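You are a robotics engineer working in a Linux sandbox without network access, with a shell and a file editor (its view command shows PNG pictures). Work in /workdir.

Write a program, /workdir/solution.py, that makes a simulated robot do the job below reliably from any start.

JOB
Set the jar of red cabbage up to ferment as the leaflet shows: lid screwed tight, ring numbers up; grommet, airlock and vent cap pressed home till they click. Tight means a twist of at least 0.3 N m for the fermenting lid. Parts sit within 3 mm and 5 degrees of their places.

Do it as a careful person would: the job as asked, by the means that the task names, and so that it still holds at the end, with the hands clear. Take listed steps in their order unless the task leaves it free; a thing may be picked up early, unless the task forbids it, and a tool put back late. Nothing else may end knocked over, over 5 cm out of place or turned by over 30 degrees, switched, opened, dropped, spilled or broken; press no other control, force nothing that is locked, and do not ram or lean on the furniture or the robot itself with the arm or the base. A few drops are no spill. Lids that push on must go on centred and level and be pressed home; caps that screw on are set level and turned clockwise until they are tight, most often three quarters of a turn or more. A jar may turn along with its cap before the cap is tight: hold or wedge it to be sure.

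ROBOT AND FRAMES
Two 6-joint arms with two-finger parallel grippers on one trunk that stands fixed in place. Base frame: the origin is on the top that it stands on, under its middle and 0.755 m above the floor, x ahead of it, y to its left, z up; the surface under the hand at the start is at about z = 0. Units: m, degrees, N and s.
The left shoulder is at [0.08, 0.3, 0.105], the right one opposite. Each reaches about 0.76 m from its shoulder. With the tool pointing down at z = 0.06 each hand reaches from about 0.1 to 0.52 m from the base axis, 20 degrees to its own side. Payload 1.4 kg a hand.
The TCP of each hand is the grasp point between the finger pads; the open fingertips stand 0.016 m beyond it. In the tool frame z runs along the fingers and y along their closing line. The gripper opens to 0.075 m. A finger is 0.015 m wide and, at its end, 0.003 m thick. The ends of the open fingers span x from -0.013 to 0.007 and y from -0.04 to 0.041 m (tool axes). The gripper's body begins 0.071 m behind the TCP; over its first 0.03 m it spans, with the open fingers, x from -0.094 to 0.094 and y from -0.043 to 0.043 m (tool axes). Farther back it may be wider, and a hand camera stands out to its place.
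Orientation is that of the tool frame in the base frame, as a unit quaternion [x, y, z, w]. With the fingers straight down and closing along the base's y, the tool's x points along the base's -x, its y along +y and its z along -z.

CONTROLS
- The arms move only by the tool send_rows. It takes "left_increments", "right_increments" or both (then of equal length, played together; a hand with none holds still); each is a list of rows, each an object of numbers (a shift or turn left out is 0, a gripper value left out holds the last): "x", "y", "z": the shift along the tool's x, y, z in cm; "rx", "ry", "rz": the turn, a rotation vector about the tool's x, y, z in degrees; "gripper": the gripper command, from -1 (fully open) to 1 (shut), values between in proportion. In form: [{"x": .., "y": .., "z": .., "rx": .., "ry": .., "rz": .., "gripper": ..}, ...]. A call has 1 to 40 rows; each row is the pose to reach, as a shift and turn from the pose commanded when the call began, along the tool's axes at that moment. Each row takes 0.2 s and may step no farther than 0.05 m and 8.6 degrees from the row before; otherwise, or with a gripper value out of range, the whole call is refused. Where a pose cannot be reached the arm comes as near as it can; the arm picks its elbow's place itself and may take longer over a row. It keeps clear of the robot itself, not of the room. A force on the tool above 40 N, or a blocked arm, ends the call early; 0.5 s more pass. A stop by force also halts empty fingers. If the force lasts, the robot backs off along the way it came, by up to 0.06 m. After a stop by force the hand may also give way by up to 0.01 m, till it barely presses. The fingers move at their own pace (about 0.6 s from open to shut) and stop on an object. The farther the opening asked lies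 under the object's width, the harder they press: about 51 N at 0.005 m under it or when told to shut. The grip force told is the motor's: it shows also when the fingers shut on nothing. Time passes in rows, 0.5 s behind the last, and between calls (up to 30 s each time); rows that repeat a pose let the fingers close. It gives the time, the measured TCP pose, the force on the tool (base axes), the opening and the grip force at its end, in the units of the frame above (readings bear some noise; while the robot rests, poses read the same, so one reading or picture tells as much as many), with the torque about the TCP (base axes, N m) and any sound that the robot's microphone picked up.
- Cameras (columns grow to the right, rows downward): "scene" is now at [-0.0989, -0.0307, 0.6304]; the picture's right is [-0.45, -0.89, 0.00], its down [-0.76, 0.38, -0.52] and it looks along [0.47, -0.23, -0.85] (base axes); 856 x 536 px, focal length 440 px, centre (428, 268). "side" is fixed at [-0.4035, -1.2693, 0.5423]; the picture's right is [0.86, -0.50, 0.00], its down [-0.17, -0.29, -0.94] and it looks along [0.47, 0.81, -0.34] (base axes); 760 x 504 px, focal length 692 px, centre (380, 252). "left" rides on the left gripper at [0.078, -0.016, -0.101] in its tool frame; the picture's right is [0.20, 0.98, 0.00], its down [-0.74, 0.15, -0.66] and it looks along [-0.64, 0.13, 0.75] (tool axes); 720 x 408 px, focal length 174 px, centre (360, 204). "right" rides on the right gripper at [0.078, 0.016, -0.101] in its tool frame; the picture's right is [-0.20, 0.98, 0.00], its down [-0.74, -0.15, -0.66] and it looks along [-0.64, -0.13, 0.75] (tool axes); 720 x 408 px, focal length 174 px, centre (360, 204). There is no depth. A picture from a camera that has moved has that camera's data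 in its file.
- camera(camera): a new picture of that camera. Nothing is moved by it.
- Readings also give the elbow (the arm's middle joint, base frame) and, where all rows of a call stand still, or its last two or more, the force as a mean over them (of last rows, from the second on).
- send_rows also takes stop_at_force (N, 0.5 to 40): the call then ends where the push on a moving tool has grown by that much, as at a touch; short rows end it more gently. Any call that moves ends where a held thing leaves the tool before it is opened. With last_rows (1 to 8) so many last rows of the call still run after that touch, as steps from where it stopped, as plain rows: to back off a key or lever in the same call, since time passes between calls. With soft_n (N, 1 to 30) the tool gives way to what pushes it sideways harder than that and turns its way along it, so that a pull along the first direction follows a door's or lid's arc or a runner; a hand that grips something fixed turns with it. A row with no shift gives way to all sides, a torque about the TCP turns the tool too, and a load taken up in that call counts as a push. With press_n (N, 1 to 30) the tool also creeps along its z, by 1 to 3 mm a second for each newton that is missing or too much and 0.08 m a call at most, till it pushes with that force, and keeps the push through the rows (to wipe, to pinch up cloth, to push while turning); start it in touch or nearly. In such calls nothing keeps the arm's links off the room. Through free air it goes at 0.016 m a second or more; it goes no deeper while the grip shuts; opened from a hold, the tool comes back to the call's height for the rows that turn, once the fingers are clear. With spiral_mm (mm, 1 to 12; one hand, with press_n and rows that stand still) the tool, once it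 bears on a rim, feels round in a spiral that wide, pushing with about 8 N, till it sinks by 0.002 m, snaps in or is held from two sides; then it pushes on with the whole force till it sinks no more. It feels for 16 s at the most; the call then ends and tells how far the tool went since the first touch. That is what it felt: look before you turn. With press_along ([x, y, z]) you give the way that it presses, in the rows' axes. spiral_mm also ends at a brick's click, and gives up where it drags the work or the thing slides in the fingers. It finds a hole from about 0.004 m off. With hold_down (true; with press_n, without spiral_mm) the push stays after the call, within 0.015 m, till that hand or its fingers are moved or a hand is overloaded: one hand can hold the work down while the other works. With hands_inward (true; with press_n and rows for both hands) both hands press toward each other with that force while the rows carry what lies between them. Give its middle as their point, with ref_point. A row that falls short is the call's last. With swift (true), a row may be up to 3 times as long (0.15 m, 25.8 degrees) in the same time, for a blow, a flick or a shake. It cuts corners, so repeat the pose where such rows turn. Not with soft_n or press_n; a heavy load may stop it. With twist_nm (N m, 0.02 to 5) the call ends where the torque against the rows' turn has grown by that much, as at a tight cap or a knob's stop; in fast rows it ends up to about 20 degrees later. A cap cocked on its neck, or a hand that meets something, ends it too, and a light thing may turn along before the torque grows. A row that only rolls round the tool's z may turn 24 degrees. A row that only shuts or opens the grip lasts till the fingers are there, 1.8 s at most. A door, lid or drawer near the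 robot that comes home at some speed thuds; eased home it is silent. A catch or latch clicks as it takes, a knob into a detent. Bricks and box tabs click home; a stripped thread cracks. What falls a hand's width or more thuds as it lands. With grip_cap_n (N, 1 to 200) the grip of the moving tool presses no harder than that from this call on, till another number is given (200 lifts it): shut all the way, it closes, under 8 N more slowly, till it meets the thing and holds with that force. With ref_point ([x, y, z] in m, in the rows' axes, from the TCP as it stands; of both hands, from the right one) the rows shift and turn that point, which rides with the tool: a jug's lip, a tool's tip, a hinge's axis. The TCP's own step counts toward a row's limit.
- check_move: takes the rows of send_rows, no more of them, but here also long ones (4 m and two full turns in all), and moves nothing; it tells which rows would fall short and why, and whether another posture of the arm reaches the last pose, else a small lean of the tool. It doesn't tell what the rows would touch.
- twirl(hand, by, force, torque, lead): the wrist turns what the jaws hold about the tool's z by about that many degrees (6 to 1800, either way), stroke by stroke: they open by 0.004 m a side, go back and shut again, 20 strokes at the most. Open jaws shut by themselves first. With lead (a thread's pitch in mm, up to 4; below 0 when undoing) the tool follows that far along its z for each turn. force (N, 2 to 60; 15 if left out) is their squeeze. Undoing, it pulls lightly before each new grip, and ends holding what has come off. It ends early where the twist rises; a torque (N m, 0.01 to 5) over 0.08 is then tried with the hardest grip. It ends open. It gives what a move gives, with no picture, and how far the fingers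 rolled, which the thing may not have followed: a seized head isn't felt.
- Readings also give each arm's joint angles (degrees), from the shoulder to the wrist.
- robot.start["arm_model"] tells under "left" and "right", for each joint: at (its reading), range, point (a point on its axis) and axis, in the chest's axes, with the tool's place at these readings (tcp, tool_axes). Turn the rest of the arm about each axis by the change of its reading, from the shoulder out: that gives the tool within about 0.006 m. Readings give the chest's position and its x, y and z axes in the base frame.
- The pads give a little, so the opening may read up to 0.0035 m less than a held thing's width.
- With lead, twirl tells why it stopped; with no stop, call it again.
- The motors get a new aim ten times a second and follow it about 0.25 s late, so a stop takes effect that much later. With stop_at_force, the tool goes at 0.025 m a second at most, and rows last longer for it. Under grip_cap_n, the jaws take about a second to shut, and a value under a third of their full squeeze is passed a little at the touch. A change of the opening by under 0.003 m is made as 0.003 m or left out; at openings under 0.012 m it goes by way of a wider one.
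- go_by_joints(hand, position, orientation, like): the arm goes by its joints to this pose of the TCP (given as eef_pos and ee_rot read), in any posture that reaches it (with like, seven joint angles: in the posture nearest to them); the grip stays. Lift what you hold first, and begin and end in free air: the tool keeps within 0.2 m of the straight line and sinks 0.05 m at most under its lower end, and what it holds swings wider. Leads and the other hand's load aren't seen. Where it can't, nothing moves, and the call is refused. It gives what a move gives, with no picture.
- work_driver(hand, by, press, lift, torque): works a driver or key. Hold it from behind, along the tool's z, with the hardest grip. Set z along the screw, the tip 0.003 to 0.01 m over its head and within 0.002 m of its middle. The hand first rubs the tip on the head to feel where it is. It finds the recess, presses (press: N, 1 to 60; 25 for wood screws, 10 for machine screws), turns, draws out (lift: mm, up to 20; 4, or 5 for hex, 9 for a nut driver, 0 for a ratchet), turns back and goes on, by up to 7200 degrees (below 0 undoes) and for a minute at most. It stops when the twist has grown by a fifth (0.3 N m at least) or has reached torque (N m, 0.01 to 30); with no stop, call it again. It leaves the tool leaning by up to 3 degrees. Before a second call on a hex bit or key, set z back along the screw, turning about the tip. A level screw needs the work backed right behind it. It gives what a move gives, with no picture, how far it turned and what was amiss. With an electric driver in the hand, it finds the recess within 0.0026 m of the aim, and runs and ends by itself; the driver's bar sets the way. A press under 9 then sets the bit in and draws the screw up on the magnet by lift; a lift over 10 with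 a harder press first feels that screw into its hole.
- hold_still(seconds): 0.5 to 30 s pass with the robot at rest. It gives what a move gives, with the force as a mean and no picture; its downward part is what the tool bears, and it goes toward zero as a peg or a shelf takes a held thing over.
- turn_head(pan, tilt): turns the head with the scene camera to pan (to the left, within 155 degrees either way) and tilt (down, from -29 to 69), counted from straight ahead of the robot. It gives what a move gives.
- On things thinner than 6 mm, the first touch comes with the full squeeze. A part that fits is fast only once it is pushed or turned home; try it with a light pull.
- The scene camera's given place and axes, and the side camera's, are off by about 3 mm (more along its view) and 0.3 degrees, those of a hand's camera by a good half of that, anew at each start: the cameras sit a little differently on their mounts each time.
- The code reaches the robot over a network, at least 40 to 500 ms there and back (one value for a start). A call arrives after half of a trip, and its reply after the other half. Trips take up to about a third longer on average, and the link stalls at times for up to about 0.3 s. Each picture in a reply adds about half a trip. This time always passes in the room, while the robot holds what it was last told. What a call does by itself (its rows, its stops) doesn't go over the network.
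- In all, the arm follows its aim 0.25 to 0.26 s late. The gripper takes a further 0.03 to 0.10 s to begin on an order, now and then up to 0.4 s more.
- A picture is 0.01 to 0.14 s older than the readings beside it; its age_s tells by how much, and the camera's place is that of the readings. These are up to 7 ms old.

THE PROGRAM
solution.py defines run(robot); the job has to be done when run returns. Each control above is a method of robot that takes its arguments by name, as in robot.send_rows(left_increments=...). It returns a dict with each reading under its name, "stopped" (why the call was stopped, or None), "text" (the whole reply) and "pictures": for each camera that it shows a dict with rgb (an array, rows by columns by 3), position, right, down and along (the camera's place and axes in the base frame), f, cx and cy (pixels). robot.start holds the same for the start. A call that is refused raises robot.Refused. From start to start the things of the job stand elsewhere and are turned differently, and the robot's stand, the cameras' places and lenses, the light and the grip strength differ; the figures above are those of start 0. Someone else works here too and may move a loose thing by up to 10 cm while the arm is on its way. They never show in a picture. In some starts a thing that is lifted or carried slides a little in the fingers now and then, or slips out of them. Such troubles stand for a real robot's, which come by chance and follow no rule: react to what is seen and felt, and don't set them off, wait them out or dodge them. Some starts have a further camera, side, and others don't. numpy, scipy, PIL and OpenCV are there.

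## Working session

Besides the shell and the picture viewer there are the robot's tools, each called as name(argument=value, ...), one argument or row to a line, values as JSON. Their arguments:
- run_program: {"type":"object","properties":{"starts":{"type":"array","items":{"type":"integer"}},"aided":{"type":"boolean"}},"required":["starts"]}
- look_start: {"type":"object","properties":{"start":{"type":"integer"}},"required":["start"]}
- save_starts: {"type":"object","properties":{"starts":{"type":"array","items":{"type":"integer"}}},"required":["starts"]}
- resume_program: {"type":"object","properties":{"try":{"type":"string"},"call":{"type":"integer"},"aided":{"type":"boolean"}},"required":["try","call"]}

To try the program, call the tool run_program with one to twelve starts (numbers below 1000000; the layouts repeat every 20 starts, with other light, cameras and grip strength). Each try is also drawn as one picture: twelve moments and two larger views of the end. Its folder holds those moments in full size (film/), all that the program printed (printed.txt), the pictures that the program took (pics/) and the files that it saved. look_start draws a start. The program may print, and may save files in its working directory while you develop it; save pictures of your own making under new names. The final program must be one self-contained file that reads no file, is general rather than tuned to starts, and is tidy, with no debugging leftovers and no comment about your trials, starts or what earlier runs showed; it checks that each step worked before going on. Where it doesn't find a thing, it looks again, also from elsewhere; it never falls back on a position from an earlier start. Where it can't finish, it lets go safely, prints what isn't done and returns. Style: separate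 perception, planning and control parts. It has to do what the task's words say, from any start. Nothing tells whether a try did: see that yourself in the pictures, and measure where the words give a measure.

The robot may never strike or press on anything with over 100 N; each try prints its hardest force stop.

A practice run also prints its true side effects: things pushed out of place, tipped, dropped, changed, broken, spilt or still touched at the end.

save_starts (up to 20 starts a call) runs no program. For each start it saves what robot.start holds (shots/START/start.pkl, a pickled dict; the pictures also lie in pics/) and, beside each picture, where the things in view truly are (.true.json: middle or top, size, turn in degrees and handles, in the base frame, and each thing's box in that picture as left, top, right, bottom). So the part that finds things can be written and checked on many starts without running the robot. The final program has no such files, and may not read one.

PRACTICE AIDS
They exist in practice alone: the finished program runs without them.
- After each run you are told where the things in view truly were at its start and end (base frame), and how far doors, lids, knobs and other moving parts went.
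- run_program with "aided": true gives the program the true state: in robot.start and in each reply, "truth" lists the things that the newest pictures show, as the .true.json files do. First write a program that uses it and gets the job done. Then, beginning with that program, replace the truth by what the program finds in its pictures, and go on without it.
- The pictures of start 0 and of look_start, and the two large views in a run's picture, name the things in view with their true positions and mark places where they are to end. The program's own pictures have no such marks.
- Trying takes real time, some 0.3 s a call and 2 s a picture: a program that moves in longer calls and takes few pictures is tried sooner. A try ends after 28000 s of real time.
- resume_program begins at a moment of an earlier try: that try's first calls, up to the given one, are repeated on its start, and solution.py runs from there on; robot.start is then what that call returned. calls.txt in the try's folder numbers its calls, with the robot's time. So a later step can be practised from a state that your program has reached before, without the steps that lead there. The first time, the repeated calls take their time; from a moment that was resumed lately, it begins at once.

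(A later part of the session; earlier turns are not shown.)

```bash
cd /workdir && cat src/p5_plan.py; ls runs | tail -30
```

```text
# ======================================================================================
# Planning
# ======================================================================================

TRAVEL_GAP = 22 * MM
SELF_GAP, GUARD_GAP = 8 * MM, 12 * MM
ARMS_GAP = 14 * MM
HOVER = 65 * MM
BRINK = 17 * MM
HARDEST_PUSH = 34
PARKED = (-30, 0.22, 0.2, 16)
WIDEST_LEAD = 27 * DEG
MEETING_PLACE = np.array([(-130, -130, 200), (110, 130, 330)]) * MM
DRAWN_BACK = pose(-40 * MM * UP)
ROOMY, CRAMPED = (0.5 * MM, 2.5 * DEG), (-2 * MM, 1.2 * DEG)  # The least gap to things and angle to joint limits.


def skin(block, spacing):
    """Points on the edges of a block and across its faces."""
    a, b = block.corners[np.array([(t[i - 1], t[i]) for t in ConvexHull(block.corners).simplices for i in range(3)]).T]
    points = np.concatenate([block.corners] + [np.linspace(p, q, int(norm(q - p) / spacing) + 2) for p, q in zip(a, b)])
    first = np.unique(np.round(points / spacing), axis=0, return_index=True)[1]
    return points[np.union1d(first, np.arange(len(block.corners)))]


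class Body:
    """An arm with its hand, and what that holds, as points that must keep clear of things."""

    FINGER = np.concatenate([points[(points[:, 2] > -12 * MM) == tip] for points, tip in
                             ((skin(FINGERS[1], 4 * MM), True), (skin(FINGERS[1], 12 * MM), False))])
    HEEL = skin(HEEL, 12 * MM)
    HAND = np.concatenate([skin(block, 24 * MM) for block in HAND_BODY + HAND_CAMERA])
    LINKS = {i: points[points[:, 0] > (0.1 if i == 1 else -1)]
             for i, points in ((i, skin(ARM_LINKS[i], 45 * MM)) for i in (1, 2, 3))}

    def __init__(self, model, opening, held=None):
        self.model = model
        finger, heel = (points + (0, opening / 2, 0) for points in (self.FINGER, self.HEEL))
        exact = np.concatenate([finger, finger * (1, -1, 1), heel] + ([held.corners] if held else []))
        self.points = np.concatenate([exact, self.HAND])
        self.pads = np.repeat([0, 6 * MM, 10 * MM], [len(exact), len(self.HAND), sum(map(len, self.LINKS.values()))])

    def own_gap(self, q):
        """The gap between the hand and the arm's own root: as it truly is, and as the robot, which
        guards it, reckons it from the readings."""
        def gap(block, frame, tool):
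            return block.distance(apply(inverse(frame) @ tool, self.points)).min(1)

        true, told = self.model.chain(q), self.model.arm.chain(q)
        return np.min([gap(PEDESTAL_GUARD, pose(self.model.arm.foot), told[-1])]
                      + [gap(ARM_LINKS[i], frames[i], frames[-1]) - margin
                         for frames, margin in ((true, SELF_GAP), (told, GUARD_GAP)) for i in (0, 1)], 0)

    def gaps(self, q, obstacles):
        """For each posture, the gap to each obstacle, to the arm itself and to the table, as far as it is small."""
        frames = self.model.chain(np.atleast_2d(q))
        points = np.concatenate([apply(frames[-1], self.points)] + [apply(frames[i], p) for i, p in self.LINKS.items()], 1)
        lows, highs, far = points.min(1), points.max(1), 40 * MM
        gaps = np.full((len(points), len(obstacles) + 2), far - 10 * MM)
        gaps[:, -1] = np.minimum(gaps[:, -1], (points[..., 2] - self.pads).min(1))
        folded = norm(frames[-1][:, :2, 3] - frames[0][:, :2, 3]) < 0.32
        if folded.any():
            gaps[folded, -2] = np.minimum(gaps[folded, -2], self.own_gap(np.atleast_2d(q)[folded]))
        for k, obstacle in enumerate(obstacles):
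            low, high = obstacle.corners.min(0) - far, obstacle.corners.max(0) + far
            close = np.flatnonzero(((lows < high) & (highs > low)).all(1))
            i, j = np.nonzero(((points[close] > low) & (points[close] < high)).all(-1))
            np.minimum.at(gaps[:, k], close[i], obstacle.distance(points[close[i], j]) - self.pads[j])
        return gaps

    def cost(self, poses, obstacles, least_gap=ROOMY[0], least_margin=ROOMY[1]):
        """How awkward each series of tool poses is, by nearness to joint limits and obstacles."""
        q = self.model.joints_for(poses)
        margin = self.model.arm.margin(q).min(1)
        cost, able = np.full(len(q), np.inf), margin > least_margin
        if able.any():
            gaps = self.gaps(q[able].reshape(-1, 6), obstacles).reshape(able.sum(), q.shape[1], -1).min(1)
            crowding = np.exp(-np.maximum(gaps, least_gap) / (5 * MM)).sum(1)
            cost[able] = np.where(gaps.min(1) > least_gap, 2 * crowding + 2 * np.exp(-margin[able] / (8 * DEG)), np.inf)
        return cost + 0.3 * np.square(np.nan_to_num(q[:, 0, 4:])).sum(1)


def between(arm, a, b, spacing):
    """Postures on the straight way from one to another, evenly and closely enough to check."""
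    tools = arm.forward(np.linspace(a, b, 8))
    length = max(norm(np.diff(tools[:, :3, 3], axis=0)).sum(), 0.13 * np.abs(b - a).max())
    return np.linspace(a, b, int(length / spacing) + 2)


def waypoints(start, goal, spread, rng):
    """Postures to try on the way between two: near either with the arm raised, and at random between them."""
    ends = np.repeat([start, goal], 40, 0)
    raised = ends - rng.uniform(0, 1, (80, 1)) * (0, 2 * spread, 0, 0, 0, 0) + rng.normal(size=(80, 6)) * spread / 3
    share = np.clip(rng.uniform(-0.3, 1.3, (240, 1)), 0, 1)
    anywhere = start + share * (goal - start) + rng.normal(size=(240, 6)) * spread * np.array([1, 1, 1, 1, 0.5, 0.5])
    return rng.permutation(np.r_[raised, anywhere])


def route(body, start, goal, obstacles, rng):
    """Postures between which the arm can go straight from start to goal, or None."""
    arm = body.model.arm
    nodes = np.array([start, goal])
    at_ends, ends = body.gaps(nodes, obstacles) - 2 * MM, arm.forward(nodes)[:, :3, 3]

    def clear(i, j, gap):
        """Near an end that has less than the gap, it is enough that the room grows."""
        postures = between(arm, nodes[i], nodes[j], 12 * MM)
        gone = norm(arm.forward(postures)[:, None, :3, 3] - ends)
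        need = np.minimum((at_ends + gone[..., None] * (gap - 0.6 * TRAVEL_GAP) / (35 * MM)).min(1), gap)
        return all((body.gaps(postures[some], obstacles) >= need[some]).all() for some in (slice(1, None, 4), slice(None)))

    if clear(0, 1, TRAVEL_GAP):
        return nodes
    for spread, gap in ((15, 1), (30, 1), (20, 0.8), (45, 0.8), (12, 0.6), (30, 0.6)):
        tried, gap = waypoints(start, goal, spread * DEG, rng), gap * TRAVEL_GAP
        tried = tried[arm.margin(tried) > 4 * DEG]
        nodes = np.concatenate([nodes[:2], tried[body.gaps(tried, obstacles).min(1) > gap + 5 * MM][:70]])
        lengths = norm((nodes[:, None] - nodes) * (1, 1, 1, 0.7, 0.5, 0.3)) + 0.1
        checked = set()
        for _ in range(250):
            before = dijkstra(lengths, indices=0, return_predecessors=True)[1]
            if before[1] < 0:
                break
            way = [1]
            while way[0]:
                way.insert(0, before[way[0]])
            for i, j in zip(way, way[1:]):
                if (i, j) not in checked and not clear(i, j, gap):
                    lengths[i, j] = lengths[j, i] = np.inf
                    break
                checked.add((i, j))
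            else:
                return nodes[way]
    return None


def eased(count):
    """Shares of a way, one a row, that gather and lose speed gently."""
    rows = np.arange(1, count + 1)
    speeds = np.minimum(np.minimum(rows, rows[::-1]), 3)
    return np.cumsum(speeds) / speeds.sum()


def paced(arm, a, b, stride):
    """Postures, one a row, on the straight way from one to another."""
    shares = np.linspace(0, 1, 25)
    tools = arm.forward(a + shares[:, None] * (b - a))
    steps = inverse(tools[:-1]) @ tools[1:]
    gone = np.r_[0, np.cumsum(np.maximum(norm(steps[:, :3, 3]), 0.3 * norm(spin_vector(steps[:, :3, :3]))) + 1e-9)]
    return a + np.interp(eased(int(gone[-1] / stride) + 3) * gone[-1], gone, shares)[:, None] * (b - a)


def subdivided(arm, postures):
    """The postures after the first, with more put in wherever a step is too long for one row."""
    tools = arm.forward(postures)
    steps = inverse(tools[:-1]) @ tools[1:]
    counts = np.maximum(norm(steps[:, :3, 3]) / (45 * MM), norm(spin_vector(steps[:, :3, :3])) / (8 * DEG)).astype(int)
    return np.concatenate([np.linspace(a, b, count + 2)[1:] for a, b, count in zip(postures, postures[1:], counts)])


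def straight(A, B, stride):
    """Poses, one a row, on the straight line from one to another."""
    step = difference(B, A)
    length = max(norm(step[:3]), 0.2 * norm(step[3:]))
    return np.array([nudged(A, share * step) for share in eased(int(length / stride) + 3)])


def standing(model, side, heading, reach, height, lean, roll=0, swing=0):
    """A posture by the tool's heading inward from its shoulder, its reach, height and lean (degrees)."""
    inward = DEG if side == "right" else -DEG
    place = model.arm.foot * (1, 1, 0) + (reach * np.cos(heading * inward), reach * np.sin(heading * inward), height)
    return model.arm.joints_for(pose(place) @ turn(Z, (heading + swing) * inward) @ turn(Y, np.pi - lean * DEG)
                                @ turn(Z, roll * inward))


def clearing(model, q, opening=FULL_OPENING):
    """The room that the other arm has to leave to an arm in a posture."""
    return [block.grown(ARMS_GAP) for block in model.blocks(q, opening)]


def opposite(side):
    return SIDES[1 - SIDES.index(side)]


def parked(models, side):
    """The room that the other arm has to leave to a parked one."""
    return clearing(models[side], standing(models[side], side, *PARKED))


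def hold_at(part, lean, height, depth):
    """A part's pose in the tool frame when its axis crosses the pads at a lean, a height over its foot
    and a depth beyond the TCP."""
    down = np.array([np.sin(lean), 0, np.cos(lean)])
    return pose((2 * MM, 0, depth) + down * (height - part.shape.height / 2)) @ turn(Y, np.pi + lean)


def hold_of(part, lean, tips):
    """The same, by the height of the fingertips over its foot."""
    depth = 10 * MM if abs(lean) < 45 * DEG else np.clip(19.5 * MM - part.shape.radius, 7 * MM, 10 * MM)
    return hold_at(part, lean, tips + ((FINGERTIP - (2 * MM, 0, depth)) @ (np.sin(lean), 0, np.cos(lean))).max(), depth)


def pinched(hold):
    """The nearest hold with the part's axis midway between the pads, where they force it to be."""
    axis = unit(hold[:3, Z] * (1, 0, 1))
    return pose(hold[:3, 3] * (1, 0, 1)) @ turn(Y, np.arctan2(axis[X], axis[Z]))


def working_holds(step):
    """Holds with which a part can be put in its place, each with its width between the fingers and a cost."""
    return [(hold_of(step.part, lean, tips), step.width, 0.15 * i + 0.6 * j)
            for i, lean in enumerate(step.leans) for j, tips in enumerate(step.tips)]


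def carrying_holds(part):
    """Holds that may serve to carry a part, likewise: across its axis, by its ends, by its wall or by its
    disc. A part that is put in from above is best held so that it can be stood upright."""
    leans, section, holds = np.arange(-180, 180, 12) * DEG, part.shape.section, []
    for number, (width, low, high) in enumerate(part.waists):
        heights = np.linspace(low + 1.5 * MM, high - 1.5 * MM, 5 if high - low > 20 * MM else 3)
        for lean, height, depth in itertools.product(leans, heights, (7 * MM, 11.5 * MM)):
            off_middle = abs(2 * height - low - high) / (high - low)
            holds.append((hold_at(part, lean, height, depth), width, 0.6 * number + 0.5 * off_middle + (depth > 10 * MM)))
    if part in (GROMMET, FLOAT):
        holds += [(pose((2 * MM, 0, depth * MM)) @ turn(X, angle * DEG), part.shape.height, depth / 5 - 1)
                  for angle in (-90, 90) for depth in (8, 12)]
    if part in (RING, LID):
        (inner, outer), depth = (section[:2, 0], 10 * MM) if part is RING else (section[2:4, 0], 5 * MM)
        holds += [(pose((0, sign * (inner + outer) / 2, 0)) @ hold_at(part, lean, height, depth), outer - inner, 0.5)
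                  for lean in leans for sign in (-1, 1) for height in [part.shape.height * (np.cos(lean) > 0)]
                  if np.cos(lean) < -0.7 or (np.cos(lean) > 0.7 and part is RING)]
    if part is PLATE:
        foot, face = section[1:3, 1]
        holds += [(pose((2 * MM, 0, part.shape.radius + 3 * MM)) @ turn(X, angle * DEG) @ pose(-UP * (foot + face) / 2),
                   face - foot, 0.0) for angle in (-90, 90)]
    return [(hold, width, cost + 1.2 * (part not in ROLLERS and hold[Z, Z] > -0.55)) for hold, width, cost in holds]


def tool_for(part_pose, hold, like):
    """The tool pose that gives a held part a pose, turned about the part's axis to be most like another."""
    rest = inverse(part_pose) @ like @ hold
    return part_pose @ turn(Z, np.arctan2(rest[1, 0] - rest[0, 1], rest[0, 0] + rest[1, 1])) @ inverse(hold)


def backed(tool, distance):
    """Tool pose(s) lifted as straight up as can be without a shift along the fingers' closing line."""
    closing = tool[..., :3, Y]
    return pose(tool[..., :3, 3] + distance * unit(UP - closing * closing[..., 2:]), tool[..., :3, :3])


def way_out(body, tool, distance, obstacles):
    """The tool pose, upward or straight back, to which a hand best draws away from what is near, or None."""
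    up = backed(tool, 1.0)[:3, 3] - tool[:3, 3]
    share, tilt = grid(np.linspace(0, 1, 5), np.array([0, 7, -7, 14, -14, 21]) * DEG)
    ways, gone = unit(up + share[:, None] * (-tool[:3, Z] - up)), np.linspace(0.25, 1, 4)
    tools = pose(tool[:3, 3] + ways[:, None] * gone[:, None] * distance, tool[:3, :3]) @ turn(Y, np.outer(tilt, gone))
    cost = body.cost(tools, obstacles, -8 * MM, 0.6 * DEG) + 3 * np.abs(tilt)
    return tools[cost.argmin(), -1] if np.isfinite(cost.min()) else None


class Grasp:
    """Fingers round a resting part: of which hand, how the part lies between them, how wide it is
    there, the tool's pose and the opening. If the other hand holds the part out, `offer` is its pose."""

    def __init__(self, side, hold, width, tool=None, opening=None, cost=np.inf):
        self.side, self.hold, self.width, self.tool, self.opening, self.cost = side, hold, width, tool, opening, cost
        self.offer = None

    def resembles(self, other):
        """Whether it is much like another grasp, for each tool pose of that."""
        alike = self.side == other.side and norm(difference(self.hold, other.hold) / np.repeat([4 * MM, 15 * DEG], 3)) < 1
        return alike & (angle_between(self.tool[:3, Y], other.tool[..., :3, Y]) < 30 * DEG)

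    def blame(self, failed):
        """What it costs to be like grasps that have failed: something after one of them, too much after two."""
        count = sum(other.resembles(self) * 1 for other in failed)
        return np.where(count < 2, 2.0 * count, np.inf)


def cheapest(grasps):
    return sorted((grasp for grasp in grasps if np.isfinite(grasp.cost)), key=lambda grasp: grasp.cost)


def fouls(tool, opening, solid):
    """Whether open fingers would run into a part, however thin, on their way down to a pose."""
    points = apply(inverse(backed(tool, np.arange(0, HOVER, 4 * MM)[:, None])) @ solid.T, solid.shape.surface)
    points[..., Y] = np.abs(points[..., Y]) - opening / 2
    return FINGERS[1].distance(points).min() < CRAMPED[0]


def best_grasp(side, model, hold, width, solid, obstacles, limits, failed=()):
    """The least awkward turn about a part's axis from which to take it with a given hold."""
    tools = solid.T @ turn(Z, TURNS) @ inverse(hold)
    tips = apply(tools, np.r_[FINGERTIP + (0, width / 2, 0), FINGERTIP - (0, width / 2, 0)])
    steep = tools[:, Z, Z] < (0.2 if solid.T[Z, 3] > JAR_RIM else -0.5)
    tools = tools[steep & (np.abs(tools[:, Z, Y]) < 0.8) & ((tips[..., Z] - ground(tips)).min(1) > limits[0])]
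    best = Grasp(side, hold, width)
    for spare, surcharge in ((18 * MM, 0), (9 * MM, 0.7)) if len(tools) else ():
        opening = min(FULL_OPENING, width + spare)
        ways = np.stack([backed(tools, distance) for distance in (0, 20 * MM, HOVER)], 1)
        cost = Body(model, opening).cost(ways, obstacles + [solid], *limits) + surcharge + 4 * np.square(tools[:, Z, Y])
        cost += Grasp(side, hold, width, tools).blame(failed)
        for i in np.argsort(cost)[:4]:
            if cost[i] < best.cost and not fouls(tools[i], opening, solid):
                best = Grasp(side, hold, width, tools[i], opening, cost[i])
    return best


def deepest(step, hold):
    """How far down the fingers take a part."""
    tips = apply(inverse(hold), FINGERTIP)[:, Z].min() + step.part.shape.height / 2
    return step.entry - (tips - 3 * MM) if step.finish == "drop" else step.seat


def clockwise_runs(able):
    """For each of the turns, how many of the next ones clockwise are possible."""
    runs = np.zeros(len(able))
    for _ in range(len(able)):
        runs = np.where(able, np.roll(runs, 1) + 1, 0)
    return runs


def strength(model, tools, point):
    """How hard a point of the tool can push down from each pose: the joints have to be aimed ahead for that."""
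    q = model.joints_for(tools)
    lead = model.torques(q, point, -UP) / STIFFNESS
    spare = np.where(lead > 0, model.arm.high - q, q - model.arm.low) - 2 * DEG
    return np.clip(np.nan_to_num((np.minimum(spare, WIDEST_LEAD) / (np.abs(lead) + 1e-9)).min(-1)), 0, HARDEST_PUSH)


def best_placing(model, step, hold, base_pose, obstacles):
    """The tool pose with which a held part is best brought home, and what that costs."""
    heights = (deepest(step, hold), step.entry + 14 * MM)
    tools = np.stack([step.goal(base_pose, h) @ turn(Z, TURNS) @ inverse(hold) for h in heights], 1)
    cost = Body(model, step.width + 8 * MM).cost(tools, obstacles, -0.5 * MM)
    if step.finish == "screw":
        runs = np.minimum(clockwise_runs(np.isfinite(cost)) * TURNS[1], 200 * DEG)
        cost = np.where(runs > 60 * DEG, 0.3 * cost + 200 * DEG - runs, np.inf)
    if step.part is AIRLOCK:
        cost += np.maximum(0, 26 - strength(model, tools[:, 0], hold[:3, 3])) / 5
    return tools[cost.argmin(), 0], cost.min()


def slanted(tool, foot, axis, low, angle, shift):
    """A tool pose tilted about a point of the tool frame, so that one side dips along an axis,
    and shifted toward that side."""
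    middle = apply(tool, [foot])[0]
    return pose(middle + shift * low, spin(angle * np.cross(axis, low))) @ pose(-middle) @ tool


def plan_pressing(models, step, part_pose, obstacles, failed):
    """How both fingertips of a hand best bear on a part's top, or None."""
    options = []
    for side, lean in itertools.product(SIDES, np.array([10, 18, 26, 34, 42, 50, 58, -15, -30, -45]) * DEG):
        down = np.array([np.sin(lean), 0, np.cos(lean)])
        touch = FINGERTIP[(FINGERTIP @ down).argmax()]
        hold = pose(touch + down * step.part.shape.height / 2) @ turn(Y, np.pi + lean)
        tools = part_pose @ turn(Z, TURNS) @ inverse(hold)
        cost = Body(models[side], step.crown).cost(np.stack([tools, backed(tools, 20 * MM)], 1), obstacles)
        cost += abs(lean) + (HARDEST_PUSH - strength(models[side], tools, touch)) / 4
        cost += np.minimum(Grasp(side, hold, step.crown, tools).blame(failed), 4)
        options.append(Grasp(side, hold, step.crown, tools[cost.argmin()], step.crown, cost.min()))
    return next(iter(cheapest(options)), None)


def at_brink(T):
    """Whether a part lies on its side on the board, so near the edge that a jolt could make it roll off."""
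    across = unit(np.cross(T[:3, Z], UP))
    behind, under, ahead = ground(T[:3, 3] + np.outer((-BRINK, 0, BRINK), across))
    return abs(T[Z, Z]) < 0.3 and under > min(behind, ahead)


def resting_places(part, obstacles):
    """Poses in which a part can rest on the roomiest spots of the board: as it is to end, or on its side."""
    obstacles = [obstacle for obstacle in obstacles if obstacle is not BOARD]
    spots = np.transpose(grid(np.arange(-70, 71, 10), np.arange(-260, 261, 10), [BOARD_TOP / MM + 10])) * MM
    gaps = np.min([obstacle.distance(spots) for obstacle in obstacles], 0)
    gaps = np.minimum(np.minimum(gaps, 0.6 * (norm(spots[:, :2]) - 50 * MM)), 60 * MM) - 0.05 * norm(spots)
    tilts = [tilt for tilt in (0, 90 * DEG) if tilt in part.rests]
    axes = [Shape.revolve((np.sin(tilt), np.cos(tilt)), heading) for tilt in tilts for heading in TURNS[::6 if tilt else 72]]
    poses = []
    for _ in range(6):
        spot = spots[gaps.argmax()]
        gaps[norm(spots - spot) < 60 * MM] = -np.inf
        for axis in axes:
            T = along_axis(spot, axis)
            T = pose(UP * (BOARD_TOP - apply(T, part.shape.surface)[:, Z].min())) @ T
            if min(obstacle.distance(apply(T, part.shape.corners)).min() for obstacle in obstacles) > 12 * MM:
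                poses.append(T)
    return poses


class Planner:
    """Finds how a step's part gets to its place: straight, by way of a better spot, or by way of the other
    hand. It shuns grasps like those that have failed."""

    DETOUR = 30

    def __init__(self, models, step, base_pose, obstacles, failed=()):
        self.models, self.step, self.base_pose, self.obstacles, self.failed = models, step, base_pose, obstacles, failed
        self.in_the_way = {side: obstacles + parked(models, opposite(side)) for side in SIDES}
        self.holds, self.placing_costs, self.onward_costs = working_holds(step), {}, {}

    def places(self):
        return resting_places(self.step.part, self.obstacles)

    def grasp(self, side, hold, width, T, limits, failed=()):
        solid = Solid(self.step.part.shape, T)
        return best_grasp(side, self.models[side], hold, width, solid, self.in_the_way[side], limits, failed)

    def grasps(self, holds, T, limits):
        """The ways to take the part from a pose with some holds, best first."""
        found = []
        for side, (hold, width, surcharge) in itertools.product(SIDES, holds):
            found.append(self.grasp(side, hold, width, T, limits, self.failed))
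            found[-1].cost += surcharge
        return cheapest(found)

    def placing_cost(self, side, hold):
        key = side, hold.tobytes()
        if key not in self.placing_costs:
            self.placing_costs[key] = best_placing(self.models[side], self.step, hold, self.base_pose, self.obstacles)[1]
        return self.placing_costs[key]

    def transfer(self, T, limits=ROOMY):
        """The best grasp after which the part can be put in its place, or None."""
        grasps = self.grasps(self.holds, T, limits)
        for grasp in grasps:
            grasp.cost += self.placing_cost(grasp.side, grasp.hold)
        return next(iter(cheapest(grasps)), None)

    def onward_cost(self, T):
        """What it costs to bring the part to its place from a spot."""
        if T.tobytes() not in self.onward_costs:
            onward = self.transfer(T)
            self.onward_costs[T.tobytes()] = onward.cost if onward else self.DETOUR + 10 * angle_between(T[:3, Z], UP)
        return self.onward_costs[T.tobytes()]

    def setting_down(self, held, limits=CRAMPED):
        """How the part is best set down from the grasp that holds it, or None."""
        ways = [(self.grasp(held.side, held.hold, held.width, T, limits), T) for T in self.places]
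        ways = sorted(((way, T) for way, T in ways if np.isfinite(way.cost)),
                      key=lambda pair: pair[0].cost + 2 * angle_between(pair[1][:3, Z], UP))
        for number, (way, T) in enumerate(ways):
            way.cost += self.onward_cost(T)
            if number >= 4 and min(way.cost for way, _ in ways[:number + 1]) < self.DETOUR or number == 15:
                ways = ways[:number + 1]
                break
        return next(iter(cheapest(way for way, _ in ways)), None)

    def meeting(self, held, limits=CRAMPED):
        """How the other hand best takes the part in mid-air from the grasp that holds it, or None."""
        giver, side, shape = self.models[held.side], opposite(held.side), self.step.part.shape
        rng, count = np.random.default_rng(0), 4000
        poses = pose(rng.uniform(*MEETING_PLACE, (count, 3)), Rotation.from_quat(rng.normal(size=(count, 4))).as_matrix())
        shoulder = apply(giver.base, [self.models[side].arm.foot])[0]
        facing = dot(poses[:, :3, Z], unit(shoulder + 0.35 * UP - poses[:, :3, 3]))
        poses = poses[facing > 0.5]
        tools = poses @ inverse(held.hold)
        ways = np.stack([tools, tools @ DRAWN_BACK], 1)
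        costs = Body(giver, held.width, Solid(shape, held.hold)).cost(ways, self.obstacles, TRAVEL_GAP, 6 * DEG)
        holds = sorted(self.holds, key=lambda hold: hold[2] + self.placing_cost(side, hold[0]))[:3]
        options = []
        for i in np.argsort(costs - 3 * facing[facing > 0.5])[:min(12, np.isfinite(costs).sum())]:
            obstacles = self.obstacles + clearing(giver, giver.joints_for(tools[i]), held.width + 12 * MM)
            for hold, width, surcharge in holds:
                grasp = best_grasp(side, self.models[side], hold, width, Solid(shape, poses[i]), obstacles, limits)
                grasp.offer, grasp.cost = tools[i], grasp.cost + costs[i] + surcharge + self.placing_cost(side, hold)
                options.append(grasp)
        return next(iter(cheapest(options)), None)

    def detour(self, T, limits, onward):
        """The best grasp with which the part can be carried on in a given way, or None."""
        holds, options = carrying_holds(self.step.part), []
        for low, high in ((0, 0.55), (0.55, 1.2), (1.2, np.inf)):
            tried = []
            for grasp in self.grasps([hold for hold in holds if low <= hold[2] < high], T, limits):
                if len(tried) < 8 and not any(grasp.resembles(other) for other in tried):
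                    tried.append(grasp)
                    way = onward(grasp, limits)
                    grasp.cost += way.cost if way else np.inf
                    if way and way.cost < self.DETOUR:
                        return grasp
            options += tried
        return next(iter(cheapest(options)), None)

    def plan(self, T):
        """The grasp to begin with and where the part goes with it: "home", "down" or "over"; or None.
        Putting it down where no hand can take it home from is the last resort."""
        last_resort = None
        for limits, way in ((ROOMY, "home"), (ROOMY, "down"), (CRAMPED, "home"), (CRAMPED, "down"),
                            (ROOMY, "over"), (CRAMPED, "over")):
            onward = self.setting_down if way == "down" else self.meeting
            grasp = self.transfer(T, limits) if way == "home" else self.detour(T, limits, onward)
            if grasp and (way != "down" or grasp.cost < self.DETOUR + 2):
                return grasp, way
            last_resort = last_resort or (grasp and (grasp, way))
        return last_resort


def vantages(model, lens, points, line, elevation, hiding, obstacles, rng):
    """Postures, best first, from which a hand's camera sees some points well: from about an elevation
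    and, if a level line is given, along that. The lens is any view of that camera."""
    body, middle = Body(model, FULL_OPENING), points.mean(0)

    def framing(q):
        cameras = model.tool(q) @ model.lens()
        at, ahead = lens.project(points, cameras), apply(inverse(cameras), [middle])[:, 0]
        framed = ((at > 25) & (at < lens.size - 25)).all((1, 2)) & (ahead[:, Z] > 0.05)
        rays = unit(cameras[:, :3, 3] - middle)
        worth = np.exp(-np.square((np.arcsin(rays[:, Z]) - elevation) / (22 * DEG))) / np.maximum(norm(ahead), 0.12)
        return worth * framed * (model.arm.margin(q) > 6 * DEG) * (1 if line is None else np.square(rays @ line))

    def best_of(q, count):
        q = q[np.isfinite(q).all(1)]
        worth = framing(q)
        tried = np.argsort(-worth * rng.uniform(size=len(q)))[:min(count, np.count_nonzero(worth))]
        free = tried[body.gaps(q[tried], obstacles).min(1) > TRAVEL_GAP] if len(tried) else tried
        free = free[np.argsort(-worth[free])[:40]]
        for i in free:
            eye, blocks = (model.tool(q[i]) @ model.lens())[:3, 3], hiding + model.blocks(q[i], FULL_OPENING, False)
            worth[i] *= np.mean(~np.any([block.hides(eye, points) for block in blocks], 0)) ** 2
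        return q[free[np.argsort(-worth[free])]]

    count = 10000
    around, up, distance = (rng.uniform(*span, count) for span in
                            ((-np.pi, np.pi), (elevation - 14 * DEG, elevation + 20 * DEG), (0.11, 0.3)))
    eyes = middle + distance[:, None] * Shape.revolve(np.c_[np.cos(up), np.sin(up)], around)
    q = rng.uniform(-1, 1, (count, 6)) * (0, 0, 0, 45, 60, 100) * DEG + (0, 0, 0, 55 * DEG, 0, 0)
    q[:, 0] = np.arctan2(*(apply(inverse(model.base), [middle])[0] - model.arm.foot)[1::-1])
    rough = best_of(model.joints_for(pose(eyes, (model.tool(q) @ model.lens())[:, :3, :3]) @ inverse(model.lens())), 700)
    near = np.repeat(rough[:6], 150, 0)
    return np.concatenate([best_of(near + rng.normal(size=near.shape) * 5 * DEG, 400)[:3], rough])
043_start302
043_start305
043_start306
043_start308
043_start309
043_start310
043_start311
043_start312
043_start313
043_start314
044_start323
044_start324
044_start327
044_start335
044_start336
044_start337
044_start338
044_start339
044_start346
044_start351
046_start400
046_start401
046_start402
046_start404
046_start408
046_start409
046_start415
046_start424
047_start404
048_start404
```

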